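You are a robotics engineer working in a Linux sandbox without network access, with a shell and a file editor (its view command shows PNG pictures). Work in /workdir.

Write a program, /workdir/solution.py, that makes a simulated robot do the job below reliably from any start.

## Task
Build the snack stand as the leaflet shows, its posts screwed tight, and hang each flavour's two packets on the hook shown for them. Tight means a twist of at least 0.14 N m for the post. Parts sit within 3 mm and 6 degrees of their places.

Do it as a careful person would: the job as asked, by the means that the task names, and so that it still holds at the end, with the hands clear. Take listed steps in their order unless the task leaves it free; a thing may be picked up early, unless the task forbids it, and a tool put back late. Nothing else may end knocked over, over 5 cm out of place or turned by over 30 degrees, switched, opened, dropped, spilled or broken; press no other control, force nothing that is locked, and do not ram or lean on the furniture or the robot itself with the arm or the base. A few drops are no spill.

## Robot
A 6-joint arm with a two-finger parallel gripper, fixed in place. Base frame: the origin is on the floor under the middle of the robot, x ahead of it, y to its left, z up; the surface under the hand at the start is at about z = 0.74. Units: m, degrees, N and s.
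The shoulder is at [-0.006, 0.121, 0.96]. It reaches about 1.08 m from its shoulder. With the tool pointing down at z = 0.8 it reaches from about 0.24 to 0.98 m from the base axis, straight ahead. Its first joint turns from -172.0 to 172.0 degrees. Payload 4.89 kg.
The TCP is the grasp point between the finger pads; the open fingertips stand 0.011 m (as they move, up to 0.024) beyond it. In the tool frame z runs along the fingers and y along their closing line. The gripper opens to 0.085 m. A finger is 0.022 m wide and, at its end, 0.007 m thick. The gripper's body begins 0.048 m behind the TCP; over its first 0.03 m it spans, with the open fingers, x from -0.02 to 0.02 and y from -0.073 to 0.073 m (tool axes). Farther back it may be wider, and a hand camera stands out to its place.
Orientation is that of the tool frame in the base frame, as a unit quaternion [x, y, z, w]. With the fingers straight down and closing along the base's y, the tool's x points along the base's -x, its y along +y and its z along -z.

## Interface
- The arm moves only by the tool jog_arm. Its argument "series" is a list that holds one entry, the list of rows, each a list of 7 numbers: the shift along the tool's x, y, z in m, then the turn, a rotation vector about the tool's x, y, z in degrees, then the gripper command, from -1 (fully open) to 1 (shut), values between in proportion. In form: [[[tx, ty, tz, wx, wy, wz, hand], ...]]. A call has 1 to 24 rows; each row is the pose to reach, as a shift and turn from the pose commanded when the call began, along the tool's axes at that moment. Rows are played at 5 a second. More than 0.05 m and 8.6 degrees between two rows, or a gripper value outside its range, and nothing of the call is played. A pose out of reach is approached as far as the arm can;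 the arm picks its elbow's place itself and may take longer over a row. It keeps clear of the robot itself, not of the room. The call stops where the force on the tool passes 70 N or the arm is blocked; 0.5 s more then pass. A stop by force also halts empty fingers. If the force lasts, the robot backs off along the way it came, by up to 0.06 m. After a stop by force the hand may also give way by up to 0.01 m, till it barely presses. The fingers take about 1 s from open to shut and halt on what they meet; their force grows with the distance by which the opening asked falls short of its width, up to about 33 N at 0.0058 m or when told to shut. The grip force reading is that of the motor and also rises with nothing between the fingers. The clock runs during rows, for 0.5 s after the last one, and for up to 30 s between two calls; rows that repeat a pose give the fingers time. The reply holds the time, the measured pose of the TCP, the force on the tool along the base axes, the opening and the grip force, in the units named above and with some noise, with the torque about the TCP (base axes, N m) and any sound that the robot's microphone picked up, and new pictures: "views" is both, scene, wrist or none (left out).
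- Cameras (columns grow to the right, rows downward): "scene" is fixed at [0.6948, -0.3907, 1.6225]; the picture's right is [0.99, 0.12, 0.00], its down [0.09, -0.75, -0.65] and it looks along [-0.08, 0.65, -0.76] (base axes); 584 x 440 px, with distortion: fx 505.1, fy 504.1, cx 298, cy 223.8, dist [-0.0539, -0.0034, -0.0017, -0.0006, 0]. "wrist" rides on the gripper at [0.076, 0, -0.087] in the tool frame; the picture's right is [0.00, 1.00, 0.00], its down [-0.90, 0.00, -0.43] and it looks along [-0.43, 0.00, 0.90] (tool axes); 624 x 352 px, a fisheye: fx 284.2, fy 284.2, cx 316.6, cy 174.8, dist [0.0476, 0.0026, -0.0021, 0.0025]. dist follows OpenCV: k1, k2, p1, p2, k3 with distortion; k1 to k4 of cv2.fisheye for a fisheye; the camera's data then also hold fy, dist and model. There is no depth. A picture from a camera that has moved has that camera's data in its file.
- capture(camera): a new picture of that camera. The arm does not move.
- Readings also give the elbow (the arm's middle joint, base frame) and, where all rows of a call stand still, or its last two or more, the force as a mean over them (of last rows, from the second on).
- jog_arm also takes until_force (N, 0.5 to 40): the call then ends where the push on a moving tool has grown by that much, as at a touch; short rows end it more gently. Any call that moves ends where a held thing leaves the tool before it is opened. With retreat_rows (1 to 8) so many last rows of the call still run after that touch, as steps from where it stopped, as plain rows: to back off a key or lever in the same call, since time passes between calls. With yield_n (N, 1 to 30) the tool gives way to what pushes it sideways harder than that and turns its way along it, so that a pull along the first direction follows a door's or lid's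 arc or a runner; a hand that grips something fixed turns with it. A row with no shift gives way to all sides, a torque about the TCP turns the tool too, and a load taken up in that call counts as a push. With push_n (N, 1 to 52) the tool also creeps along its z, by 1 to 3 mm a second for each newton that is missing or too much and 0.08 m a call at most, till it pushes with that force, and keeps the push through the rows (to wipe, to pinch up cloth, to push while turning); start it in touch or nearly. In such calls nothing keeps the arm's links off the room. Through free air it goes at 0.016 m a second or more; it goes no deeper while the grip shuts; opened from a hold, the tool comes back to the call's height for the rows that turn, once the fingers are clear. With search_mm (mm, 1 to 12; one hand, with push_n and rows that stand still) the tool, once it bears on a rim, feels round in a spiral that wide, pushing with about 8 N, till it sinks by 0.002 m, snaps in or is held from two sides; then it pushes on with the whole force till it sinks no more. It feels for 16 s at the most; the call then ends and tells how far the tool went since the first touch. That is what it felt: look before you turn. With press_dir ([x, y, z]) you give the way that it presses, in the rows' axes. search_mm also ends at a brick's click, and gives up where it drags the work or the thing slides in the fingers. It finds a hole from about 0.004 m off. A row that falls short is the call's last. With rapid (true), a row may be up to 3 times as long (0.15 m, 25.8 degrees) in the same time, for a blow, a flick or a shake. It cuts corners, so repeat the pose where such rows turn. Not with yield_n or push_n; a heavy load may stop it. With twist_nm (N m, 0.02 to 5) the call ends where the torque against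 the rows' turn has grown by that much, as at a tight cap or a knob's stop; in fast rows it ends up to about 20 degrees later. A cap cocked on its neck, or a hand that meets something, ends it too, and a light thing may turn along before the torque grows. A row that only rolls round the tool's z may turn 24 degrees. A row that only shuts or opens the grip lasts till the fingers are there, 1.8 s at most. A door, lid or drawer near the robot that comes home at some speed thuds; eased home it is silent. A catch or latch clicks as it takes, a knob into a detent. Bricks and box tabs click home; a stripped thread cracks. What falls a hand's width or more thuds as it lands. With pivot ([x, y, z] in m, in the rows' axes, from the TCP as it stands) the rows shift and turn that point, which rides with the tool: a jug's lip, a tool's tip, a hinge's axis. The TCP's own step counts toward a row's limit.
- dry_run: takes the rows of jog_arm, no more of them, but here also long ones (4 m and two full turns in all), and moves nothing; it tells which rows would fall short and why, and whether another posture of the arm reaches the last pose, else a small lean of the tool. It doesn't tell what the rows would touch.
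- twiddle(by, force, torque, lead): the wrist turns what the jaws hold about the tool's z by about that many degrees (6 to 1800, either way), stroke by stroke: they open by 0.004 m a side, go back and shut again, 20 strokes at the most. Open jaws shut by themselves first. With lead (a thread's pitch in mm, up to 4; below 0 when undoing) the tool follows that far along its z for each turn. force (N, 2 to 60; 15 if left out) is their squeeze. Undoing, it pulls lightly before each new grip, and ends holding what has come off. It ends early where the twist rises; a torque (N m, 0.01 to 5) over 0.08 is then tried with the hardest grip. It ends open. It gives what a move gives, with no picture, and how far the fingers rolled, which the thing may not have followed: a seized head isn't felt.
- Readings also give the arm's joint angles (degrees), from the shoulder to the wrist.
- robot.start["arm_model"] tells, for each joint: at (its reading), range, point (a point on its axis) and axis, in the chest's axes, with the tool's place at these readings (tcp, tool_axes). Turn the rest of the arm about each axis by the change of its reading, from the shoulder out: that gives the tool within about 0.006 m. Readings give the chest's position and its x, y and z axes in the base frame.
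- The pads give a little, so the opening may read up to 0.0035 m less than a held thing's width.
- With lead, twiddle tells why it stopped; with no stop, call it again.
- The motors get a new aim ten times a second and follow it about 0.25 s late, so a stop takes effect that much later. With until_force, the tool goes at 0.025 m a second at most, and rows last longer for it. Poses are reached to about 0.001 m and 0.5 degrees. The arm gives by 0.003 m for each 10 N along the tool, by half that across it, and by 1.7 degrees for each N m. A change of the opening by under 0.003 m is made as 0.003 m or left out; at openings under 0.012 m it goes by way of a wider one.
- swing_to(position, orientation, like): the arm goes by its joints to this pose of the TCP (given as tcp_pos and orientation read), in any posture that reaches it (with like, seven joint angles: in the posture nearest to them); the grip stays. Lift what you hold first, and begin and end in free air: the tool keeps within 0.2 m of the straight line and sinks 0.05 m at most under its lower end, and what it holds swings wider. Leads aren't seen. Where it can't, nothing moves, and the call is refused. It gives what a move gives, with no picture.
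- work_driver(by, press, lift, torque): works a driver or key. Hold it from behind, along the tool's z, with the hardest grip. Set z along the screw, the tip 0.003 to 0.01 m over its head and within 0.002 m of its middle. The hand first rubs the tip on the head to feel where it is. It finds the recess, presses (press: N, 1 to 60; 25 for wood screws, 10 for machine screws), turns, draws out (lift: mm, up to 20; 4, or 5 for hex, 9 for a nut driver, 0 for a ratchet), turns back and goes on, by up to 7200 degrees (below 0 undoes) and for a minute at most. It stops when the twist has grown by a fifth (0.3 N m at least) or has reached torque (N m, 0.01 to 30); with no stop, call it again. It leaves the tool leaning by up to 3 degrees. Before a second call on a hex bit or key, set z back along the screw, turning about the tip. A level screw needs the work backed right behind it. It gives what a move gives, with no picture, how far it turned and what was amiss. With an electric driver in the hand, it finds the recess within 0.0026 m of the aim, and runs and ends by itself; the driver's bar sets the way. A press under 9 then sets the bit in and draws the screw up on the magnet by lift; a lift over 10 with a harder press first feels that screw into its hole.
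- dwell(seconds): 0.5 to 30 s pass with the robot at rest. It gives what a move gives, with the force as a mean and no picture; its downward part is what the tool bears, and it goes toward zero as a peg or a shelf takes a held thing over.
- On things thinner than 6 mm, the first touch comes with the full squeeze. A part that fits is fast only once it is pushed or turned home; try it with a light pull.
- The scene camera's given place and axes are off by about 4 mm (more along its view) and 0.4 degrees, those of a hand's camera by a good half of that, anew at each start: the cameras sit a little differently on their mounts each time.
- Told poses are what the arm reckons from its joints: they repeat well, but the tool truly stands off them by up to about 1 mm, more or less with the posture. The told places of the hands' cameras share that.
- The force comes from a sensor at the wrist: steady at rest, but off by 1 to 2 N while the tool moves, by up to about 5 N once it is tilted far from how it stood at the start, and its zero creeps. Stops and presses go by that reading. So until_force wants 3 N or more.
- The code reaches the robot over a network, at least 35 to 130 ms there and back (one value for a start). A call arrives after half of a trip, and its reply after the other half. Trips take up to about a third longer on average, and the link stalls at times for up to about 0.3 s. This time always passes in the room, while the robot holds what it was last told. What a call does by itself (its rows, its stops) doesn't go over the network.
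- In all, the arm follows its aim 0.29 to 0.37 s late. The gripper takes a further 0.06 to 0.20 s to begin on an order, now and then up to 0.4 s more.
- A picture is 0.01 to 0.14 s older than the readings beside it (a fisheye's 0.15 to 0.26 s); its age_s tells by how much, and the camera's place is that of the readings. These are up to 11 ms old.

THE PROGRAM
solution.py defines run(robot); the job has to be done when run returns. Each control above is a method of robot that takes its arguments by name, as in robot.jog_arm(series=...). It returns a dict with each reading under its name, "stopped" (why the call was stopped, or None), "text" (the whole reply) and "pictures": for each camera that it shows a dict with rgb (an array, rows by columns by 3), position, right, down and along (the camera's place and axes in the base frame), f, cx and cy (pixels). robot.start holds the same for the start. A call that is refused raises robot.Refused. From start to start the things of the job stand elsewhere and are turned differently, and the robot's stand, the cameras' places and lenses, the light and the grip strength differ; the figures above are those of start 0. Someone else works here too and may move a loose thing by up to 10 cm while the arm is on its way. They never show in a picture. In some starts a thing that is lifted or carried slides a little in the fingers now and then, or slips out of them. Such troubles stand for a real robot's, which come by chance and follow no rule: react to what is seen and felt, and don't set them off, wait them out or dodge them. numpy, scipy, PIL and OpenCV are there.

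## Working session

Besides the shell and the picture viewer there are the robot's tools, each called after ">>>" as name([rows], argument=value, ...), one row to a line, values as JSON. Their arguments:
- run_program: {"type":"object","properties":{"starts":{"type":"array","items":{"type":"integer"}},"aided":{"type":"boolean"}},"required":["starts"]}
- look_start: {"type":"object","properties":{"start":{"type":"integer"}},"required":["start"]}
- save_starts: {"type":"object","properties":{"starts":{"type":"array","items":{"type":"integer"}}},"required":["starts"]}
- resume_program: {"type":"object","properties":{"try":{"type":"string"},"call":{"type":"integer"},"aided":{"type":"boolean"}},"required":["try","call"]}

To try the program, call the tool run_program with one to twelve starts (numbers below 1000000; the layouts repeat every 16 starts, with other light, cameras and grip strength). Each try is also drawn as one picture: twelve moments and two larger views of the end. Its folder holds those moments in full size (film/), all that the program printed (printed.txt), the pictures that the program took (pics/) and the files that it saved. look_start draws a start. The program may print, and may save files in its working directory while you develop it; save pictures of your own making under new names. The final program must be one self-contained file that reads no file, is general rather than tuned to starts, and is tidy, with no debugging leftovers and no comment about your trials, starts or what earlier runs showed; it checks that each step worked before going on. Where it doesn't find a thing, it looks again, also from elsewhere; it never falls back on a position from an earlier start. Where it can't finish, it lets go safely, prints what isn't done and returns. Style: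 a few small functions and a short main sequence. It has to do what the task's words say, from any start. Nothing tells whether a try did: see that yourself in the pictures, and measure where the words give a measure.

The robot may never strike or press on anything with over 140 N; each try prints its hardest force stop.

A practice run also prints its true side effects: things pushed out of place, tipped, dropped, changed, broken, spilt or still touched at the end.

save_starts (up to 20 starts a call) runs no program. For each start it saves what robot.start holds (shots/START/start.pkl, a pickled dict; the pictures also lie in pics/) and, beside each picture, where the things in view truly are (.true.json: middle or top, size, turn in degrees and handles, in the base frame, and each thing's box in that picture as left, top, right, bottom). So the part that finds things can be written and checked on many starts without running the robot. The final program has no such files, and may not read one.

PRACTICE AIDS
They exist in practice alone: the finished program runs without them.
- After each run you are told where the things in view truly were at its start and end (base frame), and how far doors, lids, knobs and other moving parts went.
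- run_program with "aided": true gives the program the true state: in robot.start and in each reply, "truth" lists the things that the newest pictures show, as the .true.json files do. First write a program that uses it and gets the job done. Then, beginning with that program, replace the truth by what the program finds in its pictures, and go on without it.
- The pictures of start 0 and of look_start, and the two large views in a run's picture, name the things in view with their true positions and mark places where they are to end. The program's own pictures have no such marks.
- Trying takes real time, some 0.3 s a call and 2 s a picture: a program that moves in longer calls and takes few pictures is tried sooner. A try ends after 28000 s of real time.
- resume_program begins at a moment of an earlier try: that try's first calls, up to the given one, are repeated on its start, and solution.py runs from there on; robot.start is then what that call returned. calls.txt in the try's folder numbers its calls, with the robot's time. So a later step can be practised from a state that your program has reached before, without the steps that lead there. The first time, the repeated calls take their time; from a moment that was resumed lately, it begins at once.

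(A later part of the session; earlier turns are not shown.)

```bash
cd /workdir && cat src/f_plan.py src/g_bench.py
```

```text
# ---------------------------------------------------------------- planning

# The camera, the housing opposite it and the wrist, in the tool's frame.
BULK = [box(None, (30, 97), (-16, 16), (-122, -76)), box(None, (-58, -30), (-25, 25), (-135, -74)),
        rod(None, (0, 0, -72), (0, 0, -300), 84)]
MARGINS = {"leaflet": 20, "rail": 0.2, **dict.fromkeys((*FLAT, "sign"), 0.5)}
ROAM = 0.38  # the hand strays no farther from the way to the foot or a board: walls may be near
DETOUR = 6  # what it costs to set a thing down and take it again
ROUGH = 20  # a grasp that costs this much only serves to set a thing down another way


@lru_cache(None)
def hand_corners(opening):
    return np.concatenate([part.corners for part in hand_parts(opening) + BULK])


class Grasp:
    """A way to hold a thing: the fingertips go bite millimetres past a point on it, turned and tilted."""

    def __init__(self, kind, point, yaw, tilt, width, bite, cost, roll=0):
        self.kind, self.width, self.cost = kind, width, cost
        self.closing = width - 7.5 if kind in FLAVOURS and width > 6 else 0
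        self.opening, self.release = width + (10 if width > 50 else 16), max(width + 8, 14)
        tip = fingertip(self.closing or width)
        self.tool = shift(*point) @ turn("z", yaw) @ turn("y", tilt) @ DOWN @ turn("z", roll) @ shift(z=bite - tip)
        if kind in FLAVOURS and abs(unit(carry(self.tool, EYE) - HOLE * MM * UP)[1]) < 0.4:
            self.cost += ROUGH  # seen edge on, the hole cannot be measured

    @cached_property
    def back(self):
        """The step back along the fingers that takes them clear of the thing."""
        points = Thing(self.kind, inverse(self.tool)).skin() / MM
        return shift(z=points[abs(points[:, 0]) < 14, 2].min() - fingertip(self.opening) - 14)

    @cached_property
    def clean(self):
        """Whether the hand touches the thing only with its pads."""
        thing, parts = Thing(self.kind, inverse(self.tool)), hand_parts(self.width + 2) + BULK
        hand = Thing("hand", pose(), parts)
        return min(hand.distances(thing.skin()).min(), thing.distances(hand_corners(self.width + 2)).min()) > 0.3


def packet_grasps(kind):
    from_top = [Grasp(kind, (0, y, 96), yaw, tilt, 58, 8, abs(tilt) / 10 + abs(y) / 10)
                for y, yaw, tilt in grid((0, -3, 3), (90, 270), (0, -15, 15, -30, 30, -45, 45))]
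    by_seal = [Grasp(kind, (0, 0, 98), yaw, tilt, 2, 8, 10 + abs(tilt) / 10)
               for yaw, tilt in grid((0, 180), (0, -20, 20, -40, 40))]
    from_face = []
    leans = (-70, -53, -47, -40, -25, 0, 20, 30, 40, 50, 60, 70)
    for z, yaw, side, lean, depth in grid((7, 14, 28, 45, 62, 76), (90, 270), (-1, 1), leans, (7, 4)):
        sine, cosine = np.sin(np.radians(lean)), np.cos(np.radians(lean))
        bite = (depth - 11 * abs(sine)) / cosine  # the pads' leading corners go that deep past the middle
        point = (0, 0, z + bite * sine - 11 * cosine * np.sign(lean))
        from_face.append(Grasp(kind, point, yaw, side * (90 - lean), 58, bite, 12 - depth + abs(z - 45) / 15))
    return from_top + by_seal + from_face


# For things that have fallen over, as (points, yaws, tilts, width, bites, rolls).
# The rail is stood up by its middle pips, the sign by a socket.
ALL_ROUND = range(-165, 181, 15)
PINCHES = {
    "post": [([(0, 0, 122)], range(0, 360, 30), (-90, -55, -45, 45, 55, 90), 25, (3, 5, 9), 0),
             (grid(0, 0, (20, 55, 90)), (0, 180), (-130, -110, -90, -70, -50, 50, 70, 90, 110, 130), 16, (0, 4), 0)],
    "hook": [(grid(0, 0, (10, 14)), (0, 180), range(-90, 91, 15), 5, (-2, -0.5, 2, 4, 7), 0),
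             (grid(0, (0, -3), (-6, 0)), (90, 270), ALL_ROUND, 18, (-2, 1, 4, 7), 0)],
    "rail": [([(0, -y * 5.1, 30.2)], 90 * y, 62, 29, 0, 0) for y in (-1, 1)]
    + [(grid((-40, 40), 0, 10), 90, (-90, 90), 20, 5, (-90, 90))],
    "sign": [(grid(ENDS, 0, 5.6), (90, 270), 62, 17, (1, 2.5), 0),
             (grid((-50, 0, 50), 0, 46.5), 90, (-90, 90), 53, 1, (-90, 90))],
    **dict.fromkeys(FLAVOURS, [(grid((-12, 12), 0, 32), (0, 180), ALL_ROUND, 17, (6, 12), 0)]),
}


@lru_cache(None)
def grasps(kind):
    rough = [Grasp(kind, point, yaw, tilt, width, bite, ROUGH + (12 - bite) / 3, roll)
             for points, yaws, tilts, width, bites, rolls in PINCHES[kind] for point in points
             for yaw, tilt, bite, roll in grid(yaws, tilts, bites, rolls)]
    if kind == "post":
        usual = [Grasp(kind, (0, 0, 122), yaw, tilt, 25, 13, abs(tilt) / 10)
                 for yaw, tilt in grid(range(0, 360, 30), (0, -10, 10, -20, 20, -30, 30, -45, 45))]
    elif kind == "hook":
        usual = [Grasp(kind, (0, 0, 10), yaw, tilt, 18 if yaw % 180 else 5, 4, abs(tilt) / 10 + yaw % 180 / 60)
                 for yaw, tilt in grid((0, 90, 180, 270), (0, -15, 15))]
    elif kind in ("rail", "sign"):
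        height, width, bite = (10, 6, 5) if kind == "rail" else (58, 4, 12)
        usual = [Grasp(kind, (x if yaw else -x, 0, height), yaw, tilt, width, bite, abs(tilt) / 10 + (50 - x) / 25)
                 for x, yaw, tilt in grid((50, 0, -50), (0, 180), (0, -15, 15, -30, 30))]
    else:
        usual = packet_grasps(kind)
    return usual + [grasp for grasp in rough if grasp.clean]


# Where each thing may be pressed on to drag it.
PRESSED = {"post": grid(0, 0, (30, 75, 122)), "hook": grid(0, 0, (-10, 0)) + grid(0, (-35, -65), -11),
           "rail": grid(range(-100, 101, 50), 0, 10), "sign": grid(range(-100, 101, 50), 0, (28, 66)),
           **dict.fromkeys(FLAVOURS, grid((-18, 0, 18), 0, (8, 38, 66)))}


class Press:
    """The shut fingertips just over a point of a thing, to drag it out from where no grasp fits."""

    width = closing = opening = release = 0
    back = shift(z=-130)

    def __init__(self, thing, point, yaw, lean):
        tool = turn("z", yaw) @ turn("y", lean) @ DOWN
        corner = carry(tool, np.array([-11 * np.sign(lean), 0, fingertip(0)]) * MM)
        self.tool = inverse(thing.pose) @ pose(point + 4 * MM * UP - corner) @ tool
        self.cost = abs(lean) / 20 + 40 * np.linalg.norm((point - thing.centre())[:2])


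def presses(thing):
    skin, found = thing.skin(), []
    for point in (thing.point(*point) for point in PRESSED[thing.kind]):
        point[2] = skin[np.linalg.norm((skin - point)[:, :2], axis=1) < 11 * MM, 2].max()
        found += [Press(thing, point, *turns) for turns in grid(range(0, 360, 20), (0, 20, -32, 35, 45, 53))]
    return sorted(found, key=lambda press: press.cost)


class Goal:
    """Where a thing is to go: its poses on the way in, from a look at a distance to its rest, on a base."""

    def __init__(self, way, base=None, seat=None, cost=0):
        self.way, self.base, self.seat, self.cost = way, base, seat, cost

    def poses(self):
        return [self.base.pose @ step for step in self.way] if self.base else self.way


class Room:
    """Tells where the hand and the arm may go among the things."""

    def __init__(self, stand, others, ceiling, spare=0):
        self.stand, self.others, self.things, self.ceiling = stand, others, stand + others, ceiling
        self.margins = [(-1 if thing.kind in FLAVOURS and thing in stand else MARGINS.get(thing.kind, 1.5))
                        + spare * (thing.kind not in FLAT) for thing in self.things]
        self.skins = [thing.skin() for thing in self.things]
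        self.bounds = [(skin.min(0) - 0.08, skin.max(0) + 0.08) for skin in self.skins]
        self.ways = np.concatenate([np.linspace((0, 0), thing.pose[:2, 3], 8)
                                    for thing in self.things if thing.kind in FLAT])

    def stray(self, points):
        return np.linalg.norm(points[:, None, :2] - self.ways, axis=2).min(1).max()

    def reaches(self, point):
        return self.stray(point[None]) < ROAM - 0.06 and np.hypot(*point[:2]) > 0.35

    def allows(self, tool, opening, apart_from=None):
        posture, corners = Posture(tool), carry(tool, hand_corners(opening))
        arm = np.concatenate([np.linspace(*link, n) for link, n in zip(itertools.pairwise(posture.joints), (3, 3, 8))])
        hand, both = Thing("hand", tool, hand_parts(opening) + BULK), np.r_[corners, arm]
        if (not posture.possible or corners[:, 2].min() < TABLE or arm[:, 2].min() < TABLE + 0.09
                or self.stray(corners) > ROAM or self.stray(arm[:6]) > ROAM - 0.05):
            return False
        for thing, margin, skin, (low, high) in zip(self.things, self.margins, self.skins, self.bounds):
            if thing is not apart_from and (both.max(0) > low).all() and (both.min(0) < high).all():
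                gaps = (hand.distances(skin).min(), thing.distances(corners).min(),
                        np.linalg.norm(skin[::3, None] - arm, axis=2).min() / MM - 72)
                if min(gaps) < margin:
                    return False
        return True

    def allows_leaving(self, tool, grasp, opening, apart_from=None):
        """Whether the open hand can draw back from this pose and rise."""
        way = [tool, tool @ twist(untwist(grasp.back) / 2), tool @ grasp.back]
        return (all(self.allows(step, opening, apart_from) for step in way)
                and all(self.allows(step, opening, apart_from)
                        for step in ascent(way[-1], hand_corners(opening), self.ceiling)[1:]))

    def covers(self, thing):
        """Whether the rail, or what hangs on it, is above the thing."""
        skin = thing.skin()[::3]
        roofs = [roof[roof[:, 2] > skin[:, 2].max() + 0.02][::3] for other, roof in zip(self.stand, self.skins)
                 if other.kind != "post"]
        return any((np.linalg.norm(roof[:, None, :2] - skin[:, :2], axis=2) < 6 * MM).any() for roof in roofs)

    def allows_taking(self, thing, grasp):
        tool, closed = thing.pose @ grasp.tool, round(grasp.closing or grasp.width)
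        return (all(self.allows(shift(z=z) @ tool, closed, thing) for z in (0, 30))
                and self.allows_leaving(tool, grasp, grasp.opening))

    def allows_putting(self, thing, grasp, goal, held):
        """held is the tool's pose in the thing's frame."""
        tools = [step @ held for step in goal.poses()]
        swept = np.concatenate([Thing(thing.kind, step).skin() for step in goal.poses()[:2]])
        return (all(Posture(tool).possible for tool in tools)
                and all(other.distances(swept).min() > 3 for other in self.others if other is not thing)
                and all(self.allows(tool, round(grasp.closing or grasp.width), thing) for tool in tools[::-1])
                and self.allows_leaving(tools[-1], grasp, grasp.release, thing))

    def would_allow(self, thing, place, choice):
        """Whether the thing could be taken with one of these grasps if it were at that place."""
        laid = Thing(thing.kind, place)
        room = Room(self.stand, [laid if other is thing else other for other in self.others], self.ceiling)
        return not room.covers(laid) and any(room.allows_taking(laid, grasp) for grasp in choice)

    def is_handy(self, thing, goal):
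        """Whether the thing, once at this goal, could be taken plainly or, if it lies, so as to be stood up."""
        place, steep = goal.poses()[-1], STEEP if thing.kind in ("rail", "sign") else -0.6
        return self.would_allow(thing, place, (grasp for grasp in grasps(thing.kind) if (
            grasp.cost < DETOUR / 2 if is_upright(place) else grasp.tool[2, 2] < steep)))

    def allows_sliding(self, thing, goal):
        swept = np.concatenate([Thing(thing.kind, shift(z=5) @ step).skin()[::3] for step in goal.way])
        return all(other.distances(swept).min() > 2 for other in self.things if other is not thing)

    def plan_drag(self, thing, goals):
        """The thing, a press and a goal that work together; best a goal where it can be taken."""
        starts = (press for press in presses(thing) if self.allows_leaving(thing.pose @ press.tool, press, 0))
        starts, fair = list(itertools.islice(starts, 25)), None
        for goal in (goal for goal in goals if self.allows_sliding(thing, goal)):
            fitting = (press for press in starts if self.allows_leaving(goal.way[-1] @ press.tool, press, 0, thing)
                       and all(self.allows(step @ press.tool, 0, thing) for step in goal.way))
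            if press := next(fitting, None):
                fair = fair or (thing, press, goal)
                if self.would_allow(thing, goal.way[-1], grasps(thing.kind)):
                    return thing, press, goal
        return fair

    def plan(self, choices, limit=np.inf):
        """The cheapest thing, grasp and goal that work together, out of (thing, goals) pairs."""
        options = []
        for thing, goals in (choice for choice in choices if not self.covers(choice[0])):
            ends = [(goal, goal.poses()[-1]) for goal in goals]
            for grasp in grasps(thing.kind):
                taking = Posture(thing.pose @ grasp.tool)
                for goal, end in ends if taking.possible and grasp.cost < limit else ():
                    if end[2] @ grasp.tool[:, 2] < STEEP and not (goal.seat and grasp.cost >= ROUGH):
                        putting = Posture(end @ grasp.tool)
                        cost = (grasp.cost + goal.cost + taking.strain + putting.strain
                                + abs(taking.roll - putting.roll) / 1000 + 10 * putting.slant * bool(goal.seat))
                        options += [(cost, thing, grasp, goal)] * (putting.possible and bool(cost < limit))
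        allows_taking, is_handy = lru_cache(None)(self.allows_taking), lru_cache(None)(self.is_handy)
        wary = Room(self.stand, self.others, self.ceiling, spare=6)
        for _, thing, grasp, goal in sorted(options, key=lambda option: option[0]):
            if (allows_taking(thing, grasp) and (goal.seat or is_handy(thing, goal))
                    and (self if goal.seat else wary).allows_putting(thing, grasp, goal, grasp.tool)):
                return thing, grasp, goal
        return None


# ---------------------------------------------------------------- keeping track of the things

COUNTS = {**dict.fromkeys(FIXTURES, 1), "post": 2, "rail": 1, "sign": 1, "hook": 3, **dict.fromkeys(FLAVOURS, 2)}
# Where the camera looks from, as (yaw, pitch, distance): on a tour, round a place, and close to one thing.
TOUR = {"hook board": [(-20, 0, 0.37), (40, -10, 0.35)],
        "foot": [(110, 0, 0.36), (10, 20, 0.4), (0, -15, 0.33), (-110, 0, 0.36)],
        "packet board": [(-90, 0, 0.42), (-30, 10, 0.42), (30, 0, 0.42), (90, 0, 0.42)]}
ROUND = [(-100, 0, 0.38), (-45, 15, 0.38), (0, -15, 0.38), (45, 15, 0.38), (100, 0, 0.38)]
CLOSE = [(120, 5, 0.26), (40, 10, 0.26), (0, -20, 0.23), (-40, 10, 0.26), (-120, 5, 0.26)]
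# How things may be set down on the table, as (cost, turn): upright, or lying on the way there.
# The raised sign leaves space for the fingers that hold it by a socket.
PARKED = {
    "post": [(0, shift()), (10, turn("y", -87.7))],
    "rail": [(0, shift()), (10, turn("x", 90)), (10, turn("x", -90))],
    "sign": [(0, shift()), (5, shift(z=5.5)), (10, turn("x", 97)), (10, turn("x", -97))],
    "hook": [(0, turn("x", 7)), (10, turn("x", -90)), (10, turn("y", 90)), (10, turn("y", -90))],
    **dict.fromkeys(FLAVOURS, [(0, shift())] + [(10, turn("x", side) @ shift(z=-54)) for side in (-90, 90)]),
}


class Bench:
    """The things on the table as last seen, and the hand that moves among them."""

    def __init__(self, robot):
        self.arm, self.lens = Arm(robot), Lens()
        self.stand, self.others = [], []  # the stand begins with its foot
        self.table = None  # a chart of the whole table
        self.target = None  # the thing that was handled or inspected last
        self.grasp = self.hold = None  # hold is the tool's pose in the target's frame while it is held

    @property
    def things(self):
        return self.stand + self.others

    def missing(self):
        counts = {kind: count - sum(thing.kind == kind for thing in self.things) for kind, count in COUNTS.items()}
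        return {kind: count for kind, count in counts.items() if count > 0}

    def forget(self, thing):
        self.others = [other for other in self.others if other is not thing]

    def ceiling(self):
        """The height above which everything but the leaflet is cleared."""
        crowned = any(thing.kind == "sign" and thing.point()[2] > TABLE + 0.1 for thing in self.things)
        return TABLE + (0.26 if crowned else 0.205)

    def room(self, *more, without=()):
        return Room(self.stand, [thing for thing in (*self.others, *more) if thing not in without], self.ceiling())

    def load(self):
        """Points of the hand and of what it holds, in the tool's frame."""
        held = [carry(inverse(self.hold), part.corners) for part in self.target.parts] if self.arm.carried else []
        return np.concatenate([hand_corners(self.arm.opening), *held])

    def rise(self):
        """Goes up above everything; where the arm gets in its own way, with the hand set steeper."""
        arm = self.arm
        try:
            arm.follow(ascent(arm.aim, self.load(), self.ceiling()), stride=30)
        except OutOfReach:
            steeper = arm.aim @ twist([0, 0, 0, *(20 * cross(arm.aim[2, :3], UP))])
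            arm.follow(ascent(steeper, self.load(), self.ceiling()), stride=30)

    def travel(self, tool, opening=None, descend=True):
        """Goes up, across above everything, and down to the pose."""
        self.rise()
        self.arm.opening = self.arm.opening if opening is None else opening
        load, height = self.load(), self.ceiling()
        down = ascent(lifted(tool, load, 0), load, height)[::-1]
        self.arm.follow([lifted(step, load, height) for step in crossing(self.arm.aim, down[0])])
        if descend:
            self.arm.follow(down, stride=30)

    def look(self):
        return View(self.arm.picture(), self.lens)

    def view(self, point, yaw, pitch, distance, room=None):
        """A picture of a point, toward the bearing yaw as far as there is space; from low down only in a room."""
        aside, corners, space = (yaw - bearing(point) + 180) % 360 - 180, hand_corners(WIDE), self.stand and self.room()
        inward = (self.stand[0].point() - point) * (1, 1, 0) if space else 0
        for pull, share in grid((0, 0.15, 0.3, 0.6, 1), (1, 0.75, 0.5, 0.25, 0)):
            tool = turn("z", bearing(point) + share * aside) @ DOWN @ turn("y", -pitch)
            tool[:3, 3] = point + pull * inward - tool[:3, :3] @ (EYE + distance * SIGHT)
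            tool = lifted(rolled(tool, np.clip(Posture(tool).roll, -150, 150)), corners, TABLE + 0.13)
            way = ascent(tool, corners, self.ceiling())
            if not space or space.allows(way[-1], WIDE):
                break
        with contextlib.suppress(OutOfReach):
            self.travel(tool, WIDE, descend=room and all(room.allows(step, WIDE) for step in way))
        return self.look()

    def views(self, point, stations, turned=0, room=None):
        return [self.view(point, bearing(point) + yaw + turned, *rest, room) for yaw, *rest in stations]

    def tour(self, turned=0):
        return [view for kind, stations in TOUR.items() for thing in self.things if thing.kind == kind
                for view in self.views(thing.point(z=25), stations, turned)]

    def chart(self, views, centre, half):
        return Chart(views, centre, half, [thing for thing in self.things if thing.kind not in FLAT])

    def survey(self):
        """Finds the foot and the boards from high up, then everything from nearer by."""
        views = []
        for radius, pitch, yaws in ((0.75, 5, (60, 20, -20)), (0.62, -10, (-35, 0, 35, 68))):
            self.stand = []
            views += [self.view(carry(turn("z", yaw), np.array([radius, 0, TABLE])), yaw, pitch, 0.58) for yaw in yaws]
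            self.lens.balance(views)
            chart = Chart(views, (0.3, 0), 1.0)
            self.stand = find("foot", 1, chart, [])
            self.others = [thing for kind in BOARDS for thing in find(kind, 1, chart, self.stand)]
            if len(self.things) == 3:
                break
        if not self.stand:
            raise Trouble("the foot is nowhere to be seen")
        views = self.tour()
        self.lens.balance(views)
        calibrate(self.lens, self.stand[0], views)
        self.others, self.target, self.table = [], self.stand[0], Chart(views, self.stand[0].point(), 0.62)
        for kind, count in COUNTS.items():
            self.others += find(kind, count, self.table, self.things)
        self.locate_stand(self.table)
        if self.missing():
            self.search(self.chart(views, self.stand[0].point(), 0.62))

    def search(self, chart):
        """Looks closely at what in a chart may be the missing things, and adopts the likeliest."""
        for kind, count in self.missing().items():
            if kind in FIXTURES:
                self.others += find(kind, count, Chart(chart.views, self.stand[0].point(), 0.7), self.things)
                continue
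            trials = []
            for guess in find_anyhow(kind, count + 2, chart, self.things):
                if sum(share > SURE for share, _ in trials) < count and self.room().reaches(guess.centre()):
                    views = self.views(guess.centre(), CLOSE, room=self.room(guess))
                    near = self.chart(views, guess.centre(), np.ptp(guess.skin(), axis=0).max() / 2 + 0.06)
                    known = self.things + [thing for share, thing in trials if share > SURE]
                    trials += [(thing.share, thing) for thing in find_anyhow(kind, 1, near, known)]
            self.others += best_of(trials, count, self.things)

    def move_stand(self, place):
        step = place @ inverse(self.stand[0].pose)
        for thing in self.stand:
            thing.pose = step @ thing.pose

    def align_stand(self, views, spreads=(3, 3, 0, 0, 0, 1)):
        """Corrects the stand's place by its foot, posts and rail, and tells what share of them was found."""
        frame = [thing for thing in self.stand if thing.kind in ("foot", "post", "rail")]
        twins = [Thing(thing.kind, thing.pose) for thing in frame]
        share = measure(twins, views, [thing for thing in self.things if thing not in frame], spreads)
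        if share > GONE:
            self.move_stand(twins[0].pose)
        return share

    def locate_stand(self, chart):
        """Sets the stand, with all that is on it, where and which way round it fits best."""
        known, trials = self.stand[0].pose, []
        for place in [known] + [foot.pose for _, foot in itertools.islice(guesses(chart, "foot"), 1)]:
            for yaw in (0, 180):
                self.move_stand(place @ turn("z", yaw))
                trials.append((np.nan_to_num(self.align_stand(chart.views, LEVEL)), self.stand[0].pose))
        share, place = max(trials, key=lambda trial: trial[0])
        self.move_stand(place if share > GONE else known)
        if not share > GONE:
            raise Trouble("the stand is nowhere to be seen")

    def is_gone(self, thing, views):
        """Whether the views should show the thing where it was, and do not; follows it if it was only nudged."""
        scene, twin = [other for other in self.things[1:] if other is not thing], Thing(thing.kind, thing.pose)
        share = measure([Thing(thing.kind, thing.pose)], views, scene, (1, 1, 1, 1, 1, 1), reaches=(3, 2))
        nudged = fit(twin, views, scene, LEVEL if thing.kind in FIXTURES else LOOSE) > max(share + 0.1, 0.6)
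        if nudged and not overlaps(twin, [other for other in scene if other.kind == thing.kind]):
            thing.pose = twin.pose
            return False
        return share < GONE

    def review(self, place=None, turned=0):
        """Looks round a place, or over the whole table, for whatever is no longer where it was."""
        if place is None:
            centre, half, views = self.stand[0].point(), 0.62, self.tour(turned)
        else:
            centre, half = np.r_[place[:2], TABLE + 0.02], 0.3
            views = self.views(centre, ROUND, turned)
        if np.linalg.norm(self.stand[0].point() - centre) < 0.25:
            self.locate_stand(Chart(views, self.stand[0].point(), 0.3))
        self.others = [thing for thing in self.others if not self.is_gone(thing, views)]
        self.search(self.chart(views, centre, half))

    def bare_table(self, thing, shunned=()):
        """For each cell of the table's chart, how far the top is bare round it but for this thing."""
        bare = (cv2.blur(self.table.level("table", 0), (5, 5)) > 130).astype(np.uint8)
        for other in self.things:
            if other is not thing:
                cells = cv2.convexHull(self.table.cells(other.skin())[:, ::-1].copy())
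                cv2.fillConvexPoly(bare, cells, 0)
                cv2.polylines(bare, [cells], True, 0, 40 if other in shunned else 16 if other.kind == "foot" else 1)
        return cv2.distanceTransform(bare, cv2.DIST_L2, 5) * Chart.CELL

    def parkings(self, thing, shunned=()):
        """Goals on the bare table, well within reach and away from the stand and the shunned things."""
        gaps, goals = self.bare_table(thing, shunned), []
        spots = self.table.origin + np.argwhere(gaps[::4, ::4, None] > 0.012) * 4 * Chart.CELL
        spots = spots[abs(np.linalg.norm(spots[:, :2], axis=1) - 0.68) < 0.22]
        degrees, apart = (10, 0.04) if thing.kind in ("rail", "sign") else (30, 0.12)  # long things fit in few places
        for (cost, rest), yaw in itertools.product(PARKED[thing.kind], range(0, 360, degrees)):
            turned = turn("z", yaw) @ shift(z=-(Thing(thing.kind, pose()).skin() @ rest[2, :3]).min() / MM) @ rest
            room = gaps[tuple(self.table.cells(spots[:, None] + Thing(thing.kind, turned).skin()[::7]).T)].min(0)
            costs = np.linalg.norm(spots - self.stand[0].point(), axis=1) + 30 * np.maximum(0.05 - room, 0)
            free = room > 0.012
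            while free.any():
                best = np.argmin(np.where(free, costs, np.inf))
                way = [pose(spots[best] + z * MM * UP) @ turned for z in (50, 8, 0)]
                goals.append(Goal(way, cost=DETOUR + cost + costs[best]))
                free &= np.linalg.norm(spots - spots[best], axis=1) > apart
        return goals

    def slides(self, thing):
        """Goals that a thing may be dragged to without leaving the table, those in the open first."""
        gaps, goals = self.bare_table(thing), []
        for length, yaw in grid((45, 75, 120, 180), range(0, 360, 20)):
            step = turn("z", yaw)[:3, 0] * length * MM
            room = gaps[tuple(self.table.cells(np.r_[[thing.centre()], thing.skin()] + step).T)]
            under = np.r_[(thing.centre() + step)[:2], TABLE + 6 * MM][None]
            if room[0] > 0.02 or any(flat.distances(under) < 0 for flat in self.things if flat.kind in FLAT):
                way = [pose(step * way / length) @ thing.pose for way in range(15, length + 1, 15)]
                goals.append(Goal(way, cost=length / 100 + 60 * np.maximum(0.05 - room, 0).mean()))
        return sorted(goals, key=lambda goal: goal.cost)
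```

```bash
cd /workdir && cat src/h_hand.py
```

```text
# ---------------------------------------------------------------- handling

# Offsets in millimetres to try in turn, when setting a thing on from above and when threading a packet.
NUDGES = [(0, 0), (0, 1), (0, -1), (1.5, 0), (-1.5, 0), (1.5, 2), (-1.5, -2), (-1.5, 2), (1.5, -2)]
THREADINGS = [(0, 0, 0), (0, 0, -2.5), (0, 0, 2.5), (2.5, 0, -1), (-2.5, 0, -1), (0, 0, -5)]
SWINGS = (0, -15, 15, -35, 35, -55, 55, -75, 75, -100, 100)  # degrees that a packet may have swung in the fingers
# How far from its place a thing may be, in millimetres, and yet be on its way in rather than caught.
SLACK = {"post": 5.5, "rail": 29, "sign": 10.5, "hook": 8.5, **dict.fromkeys(FLAVOURS, 10)}


def reach_for(bench, thing, grasp):
    """Brings the open fingers round a thing, after seeing that it is still there."""
    arm, twin = bench.arm, Thing(thing.kind, thing.pose)
    bench.target, bench.grasp = thing, grasp
    bench.travel(thing.pose @ grasp.tool @ grasp.back, grasp.opening)
    views, scene = [bench.look()], [other for other in bench.things[1:] if other is not thing]
    if thing in bench.stand:
        if bench.align_stand(views, LEVEL) < GONE:
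            raise Trouble("the stand is not where it was")
    elif measure([twin], views, scene, (8, 8, 0.3, 0.5, 0.5, 8)) > (GONE / 2 if thing.share > SURE else GONE):
        thing.pose = twin.pose
    else:
        bench.forget(thing)
        raise Trouble(f"the {thing.kind} is not where it was")
    thing.set_on_table()
    tool = thing.pose @ grasp.tool
    arm.settle(tool @ grasp.back)
    if arm.follow([tool], stride=4, until_force=4):
        if gap(arm.tool, tool) > 2:
            let_go(bench, grasp.opening)
            raise Trouble(f"the fingers met something at the {thing.kind}")
        arm.follow([shift(z=1.5) @ arm.aim])


def let_go(bench, opening):
    """Opens the fingers and draws them back."""
    bench.hold = None
    bench.arm.grip(opening)
    bench.arm.follow([bench.arm.aim @ bench.grasp.back], stride=10)


def take(bench, thing, grasp):
    arm = bench.arm
    reach_for(bench, thing, grasp)
    x, _, z = carry(inverse(thing.pose @ grasp.tool), arm.tool[:3, 3]) / MM
    arm.grip(grasp.closing)
    if not arm.grips(grasp.width):
        let_go(bench, grasp.opening)
        bench.forget(thing)
        raise Trouble(f"the fingers did not close on the {thing.kind}")
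    bench.hold, thing.share = grasp.tool @ shift(x, 0, z), 0
    if arm.follow([shift(z=30) @ arm.aim], stride=4, until_force=15):
        raise Trouble(f"the {thing.kind} is caught")
    arm.carried = grasp.width


def measure_held(bench, view):
    """Sees how far the thing has slid down between the pads and how far it has swung; tells whether it is seen."""
    thing, tool, soft = bench.target, view.hand.pose, bench.grasp.closing > 0
    frame = tool @ turn("y", np.degrees(np.arctan2(-tool[2, 0], -tool[2, 2]))) @ shift(z=15)
    spreads = (0.5, 0.3, 4, 0.5, 8, 2) if soft else (0.3, 0.3, 3, 0.3, 2 if bench.grasp.cost >= ROUGH else 0.2, 0.1)
    scene, trials = [other for other in bench.things if other is not thing], []
    held, parts = inverse(frame) @ tool @ inverse(bench.hold), soft and squeezed(thing.kind, round(bench.arm.width))
    for slide, swing in grid((0, 6), SWINGS) if soft else grid((0, 4), 0):
        twin = Thing(thing.kind, frame @ shift(z=slide) @ turn("y", swing) @ held, parts)
        share = np.nan_to_num(measure([twin], [view], scene, spreads, frame, (10, 6, 4, 3) if soft else (6, 4, 2, 2)))
        trials.append((share - slide / 60 - min(abs(swing), 35) / 250, twin.pose))
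    share, where = max(trials, key=lambda trial: trial[0])
    if share > GONE / 2:
        bench.hold = inverse(where) @ tool
    thing.pose = tool @ inverse(bench.hold)
    return share > GONE / 2 or not soft


def take_aim(bench, goal):
    """Measures the held thing and its goal in one picture."""
    view = bench.look()
    measure_held(bench, view)
    swung = angle(bench.hold[:3, 2], bench.grasp.tool[:3, 2]) > 5
    if swung and not bench.room().allows_putting(bench.target, bench.grasp, goal, bench.hold):
        raise Trouble(f"the {bench.target.kind} has swung in the fingers")
    if goal.base and bench.align_stand([view]) < GONE / 2:
        raise Trouble("the stand is not where it was")
    if goal.base and goal.base.kind == "hook":
        measure([goal.base], [view], bench.things, (0.5, 0.3, 0.3, 0.5, 0.3, 3), goal.base.pose)


def shortfall(bench, goal):
    """How far the held thing is from its rest, in millimetres along the goal's axes."""
    return carry(inverse(goal.poses()[-1]), (bench.arm.tool @ inverse(bench.hold))[:3, 3]) / MM


def touch_down(bench, goal):
    bench.arm.follow([shift(z=-4 - shortfall(bench, goal)[2]) @ bench.arm.aim], stride=2.5, until_force=4)


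def saddle(bench, goal):
    """Rubs a hook across the rail till its legs slip over, then along it till it drops between the pips."""
    along, across, _ = goal.poses()[-1][:3, :3].T * MM
    for sweep, height in [(2.5 * across, SLACK["hook"])] * 3 + [(4 * along, 2)]:
        if height < shortfall(bench, goal)[2] < (30 if height > 2 else SLACK["hook"]):
            bench.arm.rub(sweep)
            touch_down(bench, goal)


def has_gone_in(bench, goal):
    """Looks whether the held thing is as good as in its place."""
    thing, rest = bench.target, goal.poses()[-1]
    mark = shift(z=HOLE if thing.kind in FLAVOURS else 0)
    return (measure_held(bench, bench.look()) and gap(thing.pose @ mark, rest @ mark) < SLACK[thing.kind]
            and angle(thing.pose[:3, 2], rest[:3, 2]) < 20)


def put(bench, goal):
    """Feels the held thing into its place, trying again a little aside if it catches, and lets go."""
    arm, thing = bench.arm, bench.target
    hanging = goal.base and thing.kind in FLAVOURS
    force = 15 if goal.base and thing.kind in ("rail", "sign") else 4  # on two pins, pushing on sets a thing straight
    bench.travel(goal.poses()[0] @ bench.hold)
    for nudge in THREADINGS if hanging else NUDGES:
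        take_aim(bench, goal)
        way = [step @ shift(*nudge) @ bench.hold for step in goal.poses()]
        arm.settle(way[1])
        arm.follow(way[2:] if hanging else [shift(z=-4) @ way[-1]], stride=2.5, until_force=force)
        if goal.base and thing.kind == "hook":
            saddle(bench, goal)
        if not goal.base or has_gone_in(bench, goal):
            break
        arm.follow([step for step in way[::-1] if gap(step, way[-1]) > gap(arm.tool, way[-1])], stride=6)
    else:
        raise Trouble(f"the {thing.kind} does not go in")
    thing.pose = goal.poses()[-1]
    thing.set_on_table(within=8)
    let_go(bench, bench.grasp.release)


def drag(bench, thing, press, goal):
    """Slides a thing toward a goal under the fingertips, then looks where it got to."""
    step = goal.way[-1][:3, 3] - thing.point()
    reach_for(bench, thing, press)
    bench.arm.wipe(step)
    thing.pose = pose(step) @ thing.pose
    bench.arm.follow([shift(z=5) @ bench.arm.aim @ press.back], stride=10)
    bench.forget(thing)
    bench.review(thing.centre())


def set_down(bench):
    """Lowers whatever is in the fingers till it bears, and lets go."""
    arm = bench.arm
    arm.grip(bench.grasp.closing)
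    if arm.grips(max(arm.width, 2)):
        depth = carry(arm.aim, hand_corners(round(arm.width)))[:, 2].min() - TABLE
        with contextlib.suppress(Trouble):
            arm.follow([pose(-depth * UP) @ arm.aim], stride=4, until_force=3)
    bench.target.pose = arm.tool @ inverse(bench.hold)
    bench.forget(bench.target)
    let_go(bench, bench.grasp.opening)


def empty_hand(bench):
    """Parks what is still safely held, or else lets go where the hand is."""
    arm, thing = bench.arm, bench.target
    if arm.carried and arm.grips(arm.carried):
        room, goals = bench.room(), sorted(bench.parkings(thing), key=lambda goal: goal.cost)
        goal = next((goal for goal in goals if room.allows_putting(thing, bench.grasp, goal, bench.hold)), None)
        if goal:
            put(bench, goal)
    if bench.hold is not None:
        set_down(bench)
```

```bash
cd /workdir && cat src/i_job.py
```

```text
# ---------------------------------------------------------------- the stand

RAIL = shift(0, 37.5, 139)  # the rail's place on the foot
STRADDLE = 26  # the opening for pushing a packet along a wire
HUNG = 0.42  # the share of its outline that a packet on a wire has to show


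class Seat:
    """A place for one thing, which comes down through the given heights and rests on the seats below."""

    def __init__(self, name, kind, place=None, heights=(), below=()):
        self.name, self.kind, self.place, self.heights, self.below = name, kind, place, heights, below
        self.thing, self.done = None, False

    def goals(self, bench):
        yaws = {"post": range(0, 360, 30), "hook": [0]}.get(self.kind, (0, 180))
        return [Goal([self.place @ shift(z=z) @ turn("z", yaw) for z in self.heights], bench.stand[0], self)
                for yaw in yaws]

    def sittings(self, bench):
        """The poses that a thing may have here: a load tips the rail forward on its pins."""
        return [bench.stand[0].pose @ RAIL @ turn("x", lean) @ inverse(RAIL) @ self.place for lean in (0, 3, 6)]

    def holds(self, bench, thing):
        offsets = [carry(inverse(sitting), thing.point()) / MM for sitting in self.sittings(bench)]
        return angle(thing.pose[:3, 2], UP) < 10 and any((abs(offset) < (3.5, 3, 2.7)).all() for offset in offsets)

    def shows(self, bench, views):
        """Measures the seat's thing in these views and tells whether it sits well."""
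        thing, sittings = self.thing, self.sittings(bench)
        scene, twins = [other for other in bench.things if other is not thing], [Thing(self.kind, s) for s in sittings]
        shares = [np.nan_to_num(measure([twin], views, scene, (4, 4, 4, 4, 4, 4))) for twin in twins]
        if max(shares) < GONE:
            return False
        thing.pose = twins[np.argmax(shares - 0.03 * np.arange(len(shares)))].pose
        seated = self.holds(bench, thing)
        if seated and self.kind != "hook":
            thing.pose = min(sittings, key=lambda sitting: gap(sitting, thing.pose))
        return seated

    def inspect(self, bench):
        """Sees from both sides, a hook also from above, and if need be from two more, whether the thing sits well."""
        bench.target, facing, views = self.thing, bearing(bench.stand[0].pose[:3, 1]), []
        for stations in ([(-45, 10), *[(0, -22)] * (self.kind == "hook"), (45, 10)], [(65, 22), (-65, 22)]):
            views += [bench.view(self.thing.centre(), facing + yaw, pitch, 0.25) for yaw, pitch in stations]
            share = bench.align_stand(views)
            if self.shows(bench, views):
                return True
        if share < GONE / 2:
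            raise Trouble("the stand is not where it was")
        return False

    def verify(self, bench):
        if not self.inspect(bench):
            self.vacate(bench)
            raise Trouble(f"the {self.name} is not in its place")

    def mount(self, bench, thing):
        bench.forget(thing)
        bench.stand.append(thing)
        self.thing = thing

    def vacate(self, bench):
        bench.stand.remove(self.thing)
        bench.others.append(self.thing)
        self.thing, self.done = None, False

    def prepare(self, bench):
        """What is to be done before a thing is brought."""

    def finish(self, bench):
        """What is left to do once the thing is in."""


class Stud(Seat):
    """A post's place; the post stands 5 mm higher till it is screwed down."""

    def sittings(self, bench):
        return [bench.stand[0].pose @ self.place @ shift(z=z) for z in (0, 5)]

    def finish(self, bench):
        post, room = self.thing, bench.room()
        upright = [grasp for grasp in grasps("post") if grasp.cost == 0 and room.allows_taking(post, grasp)]
        if not upright:
            raise Trouble(f"the {self.name} is out of reach")
        reach_for(bench, post, min(upright, key=lambda grasp: abs(Posture(post.pose @ grasp.tool).roll + 40)))
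        tight = any(bench.arm.tighten() for _ in range(5))
        let_go(bench, bench.grasp.opening)
        if not (tight and self.inspect(bench) and gap(post.pose, self.sittings(bench)[0]) < 1):
            raise Trouble(f"the {self.name} is not screwed down tight")


class Wire(Seat):
    """A packet's place on a hook, in front of an inner packet or else next to the rail."""

    def __init__(self, name, kind, hook, inner=None):
        super().__init__(name, kind, below=[inner or hook])
        self.hook, self.inner = hook, inner
        self.home = 28.5 if inner else 9.5  # the nearer to the rail it ends, the less its weight tips that

    def hole(self, packet):
        """Where a packet's hole is: aside of the wire, out along it, and above where it would hang."""
        return carry(inverse(self.hook.thing.pose), packet.point(z=HOLE)) / MM * (1, -1, 1) + (0, 0, 14.5)

    def goals(self, bench):
        goals, nearest = [], min(self.hole(self.inner.thing)[1] + 18.5, 54) if self.inner else 22
        for spare, yaw in grid((0, 10), (0, 180)):
            out = nearest + spare
            way = [(110, 6.3), (92, 6.3), (80, 6.3), (68, 3.5), (out, 3.5), (out, 1)]
            goals.append(Goal([shift(0, -y, z - 14.5 - HOLE) @ turn("z", yaw) for y, z in way],
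                              self.hook.thing, self, spare / 2))
        return goals

    def holds(self, bench, thing):
        return (abs(self.hole(thing) - (0, 45, 0)) < (8, 45, 8)).all() and angle(thing.pose[:3, 2], UP) < 25

    def shows(self, bench, views):
        """Counts the packets along the wire."""
        packets = [seat.thing for seat in (self.inner, self) if seat]
        scene, found = [thing for thing in bench.things if thing not in packets], []
        for _ in packets:
            trials = []
            for out in range(10, 81, 7):
                frame = pose(self.hook.thing.point(0, -out, -14.5), bench.stand[0].pose[:3, :3])
                twin = Thing(self.kind, frame @ shift(z=-HOLE))
                share = measure([twin], views, scene + found, (1.5, 5, 1.5, 5, 4, 8), frame)
                if share > HUNG and self.holds(bench, twin) and all(gap(twin.pose, t.pose) > 11 for t in found):
                    trials.append((share, twin))
            if not trials:
                return False
            found.append(max(trials, key=lambda trial: trial[0])[1])
        for packet, twin in zip(packets, sorted(found, key=lambda twin: self.hole(twin)[1])):
            packet.pose = twin.pose
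        return True

    def vacate(self, bench):
        bench.stand.remove(self.thing)
        self.thing, self.done = None, False

    def prepare(self, bench):
        """Measures the hook afresh, as each packet tips it a little."""
        if self.inner:
            self.hook.inspect(bench)
        else:
            self.hook.verify(bench)

    def finish(self, bench):
        """Slides the packet home with the sides of the fingers, which straddle the wire."""
        out, room = self.hole(self.thing)[1], bench.room()
        ways = [[self.hook.thing.pose @ shift(0, -12 - y, z + fingertip(STRADDLE)) @ turn("z", yaw) @ DOWN
                 for y, z in ((out + 8, 25), (out + 8, -20), (self.home, -20))] for yaw in (90, 270)]
        ways = [way for way in ways if all(room.allows(tool, STRADDLE, self.thing) for tool in way)]
        if ways and out > self.home + 4:
            way = min(ways, key=lambda way: Posture(way[0]).strain)
            bench.travel(way[0], STRADDLE)
            bench.arm.follow(way[1:], stride=3, until_force=4)
            bench.arm.follow(way[1::-1], stride=6)
            self.verify(bench)


def leaflet_steps():
    """The seats, step by step as the leaflet shows them."""
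    posts = [Stud(f"{side} post", "post", shift(x, 37.5, 9), (45, 17, 5)) for side, x in zip(("left", "right"), ENDS)]
    rail = Seat("rail", "rail", RAIL, (55, 41, 0), posts)
    hooks = [Seat(f"hook for the {colour} packets", "hook", RAIL @ shift(x, 0, 20), (40, 26, 0), [rail])
             for colour, x in zip(FLAVOURS, SEATS)]
    first = [Wire(f"first {colour} packet", colour, hook) for colour, hook in zip(FLAVOURS, hooks)]
    second = [Wire(f"second {inner.kind} packet", inner.kind, inner.hook, inner) for inner in first]
    sign = Seat("sign", "sign", RAIL @ shift(z=20), (35, 21, 0), [rail])
    return [posts[:1], posts[1:], [rail], hooks, first, second, [sign]]


# ---------------------------------------------------------------- the job

PATIENCE = 24  # rounds without gain before giving up


def neighbours(bench, things, reach):
    """The loose things that lie within so many millimetres of these, the nearest first."""
    gaps = {other: min(thing.distances(other.skin()).min() for thing in things)
            for other in bench.others if other.kind in PARKED and other not in things}
    return sorted((other for other in gaps if gaps[other] < reach), key=gaps.get)


def clear_away(bench, things, shunned=()):
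    return bench.room().plan([(thing, bench.parkings(thing, shunned)) for thing in things])


def drag_out(bench, things):
    return next(filter(None, (bench.room().plan_drag(thing, bench.slides(thing)) for thing in things)), None)


def detours(bench, room, thing):
    """The parkings that would leave a thing handier than it is."""
    if not room.is_handy(thing, Goal([thing.pose])):
        return bench.parkings(thing)
    return [] if is_upright(thing.pose) else [goal for goal in bench.parkings(thing) if is_upright(goal.way[-1])]


def choose(bench, seats):
    """The next move toward filling the seats: straight there or by way of the table, clearing the way if need be."""
    direct = [(thing, seat.goals(bench)) for seat in seats for thing in bench.others if thing.kind == seat.kind]
    wanted = list(dict.fromkeys(thing for thing, _ in direct))
    near = neighbours(bench, wanted + bench.stand[:1], 45)
    for group in [[]] + [[other] for other in near] + [near] * (len(near) > 1):
        room = bench.room(without=group)
        plan = room.plan(direct, DETOUR) or room.plan(direct + [(one, detours(bench, room, one)) for one in wanted])
        if plan := clear_away(bench, group, wanted) if plan and group else plan:
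            return plan
    return drag_out(bench, wanted)


def next_move(bench, seats):
    """Packets and fallen things come off the foot first: they only get harder to reach."""
    litter = [thing for thing in neighbours(bench, bench.stand[:1], 20)
              if thing.kind in FLAVOURS or bench.stand[0].distances(thing.skin()).min() < 3]
    return clear_away(bench, litter) or drag_out(bench, litter) or choose(bench, seats)


def move(bench, thing, grasp, goal):
    if isinstance(grasp, Press):
        return drag(bench, thing, grasp, goal)
    if goal.seat:
        goal.seat.prepare(bench)
    take(bench, thing, grasp)
    put(bench, goal)
    if goal.seat:
        goal.seat.mount(bench, thing)
        goal.seat.verify(bench)


def advance(bench, seats):
    """Does the next thing for the open seats of a step; tells whether there was anything that could be done."""
    for seat in seats:
        for thing in bench.others:
            if not seat.thing and thing.kind == seat.kind and thing.share and seat.holds(bench, thing):
                seat.mount(bench, thing)
        if seat.thing:
            seat.finish(bench)
            seat.done = True
            return True
    plan = next_move(bench, seats)
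    if plan:
        move(bench, *plan)
    return bool(plan)


def recheck(bench, seats):
    """Makes sure of the things that could have come off: those with nothing on them that are not screwed on."""
    for seat in seats[::-1]:
        carries = any(other.thing and seat in other.below for other in seats)
        if seat.thing and not carries and not (seat.kind == "post" and seat.done):
            seat.verify(bench)
            if seat.kind in FLAVOURS:
                seat.finish(bench)


def recover(bench, seats):
    """Empties the hand, looks round where the trouble was, and checks the stand."""
    place = bench.target.centre() if bench.hold is None else bench.arm.tool[:3, 3]
    empty_hand(bench)
    bench.review(place)
    recheck(bench, seats)


def build(bench, steps):
    """Works through the steps till all is seen to be in place, or nothing has been gained for long."""
    seats, turns = sum(steps, []), itertools.cycle((35, 75, -30))
    most, patience, troubled = 0, PATIENCE, False
    while patience > 0:
        try:
            if troubled:
                recover(bench, seats)
            troubled = False
            step = next(filter(None, ([seat for seat in step if not seat.done] for step in steps)), None)
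            if not step:
                return recheck(bench, seats)
            if not advance(bench, step):
                patience -= 5
                bench.review(turned=next(turns))
        except (Trouble, ValueError) as trouble:
            print("Looking again:", trouble)
            troubled = True
        done = sum(seat.done for seat in seats)
        most, patience = max(most, done), PATIENCE if done > most else patience - 1
    raise Trouble("no more headway")


def withdraw(bench):
    """Lets go of whatever is held and lifts the hand clear."""
    for action in (empty_hand, empty_hand, Bench.rise):
        with contextlib.suppress(Trouble, ValueError):
            action(bench)


def run(robot):
    bench, steps = Bench(robot), leaflet_steps()
    try:
        bench.survey()
        build(bench, steps)
        print("The stand is built and filled.")
    except (Trouble, ValueError, robot.Refused) as trouble:
        left = [seat.name for seats in steps for seat in seats if not seat.done]
        print(f"Stopped: {trouble}. Not done: {', '.join(left) or 'the last check'}.")
    withdraw(bench)
```

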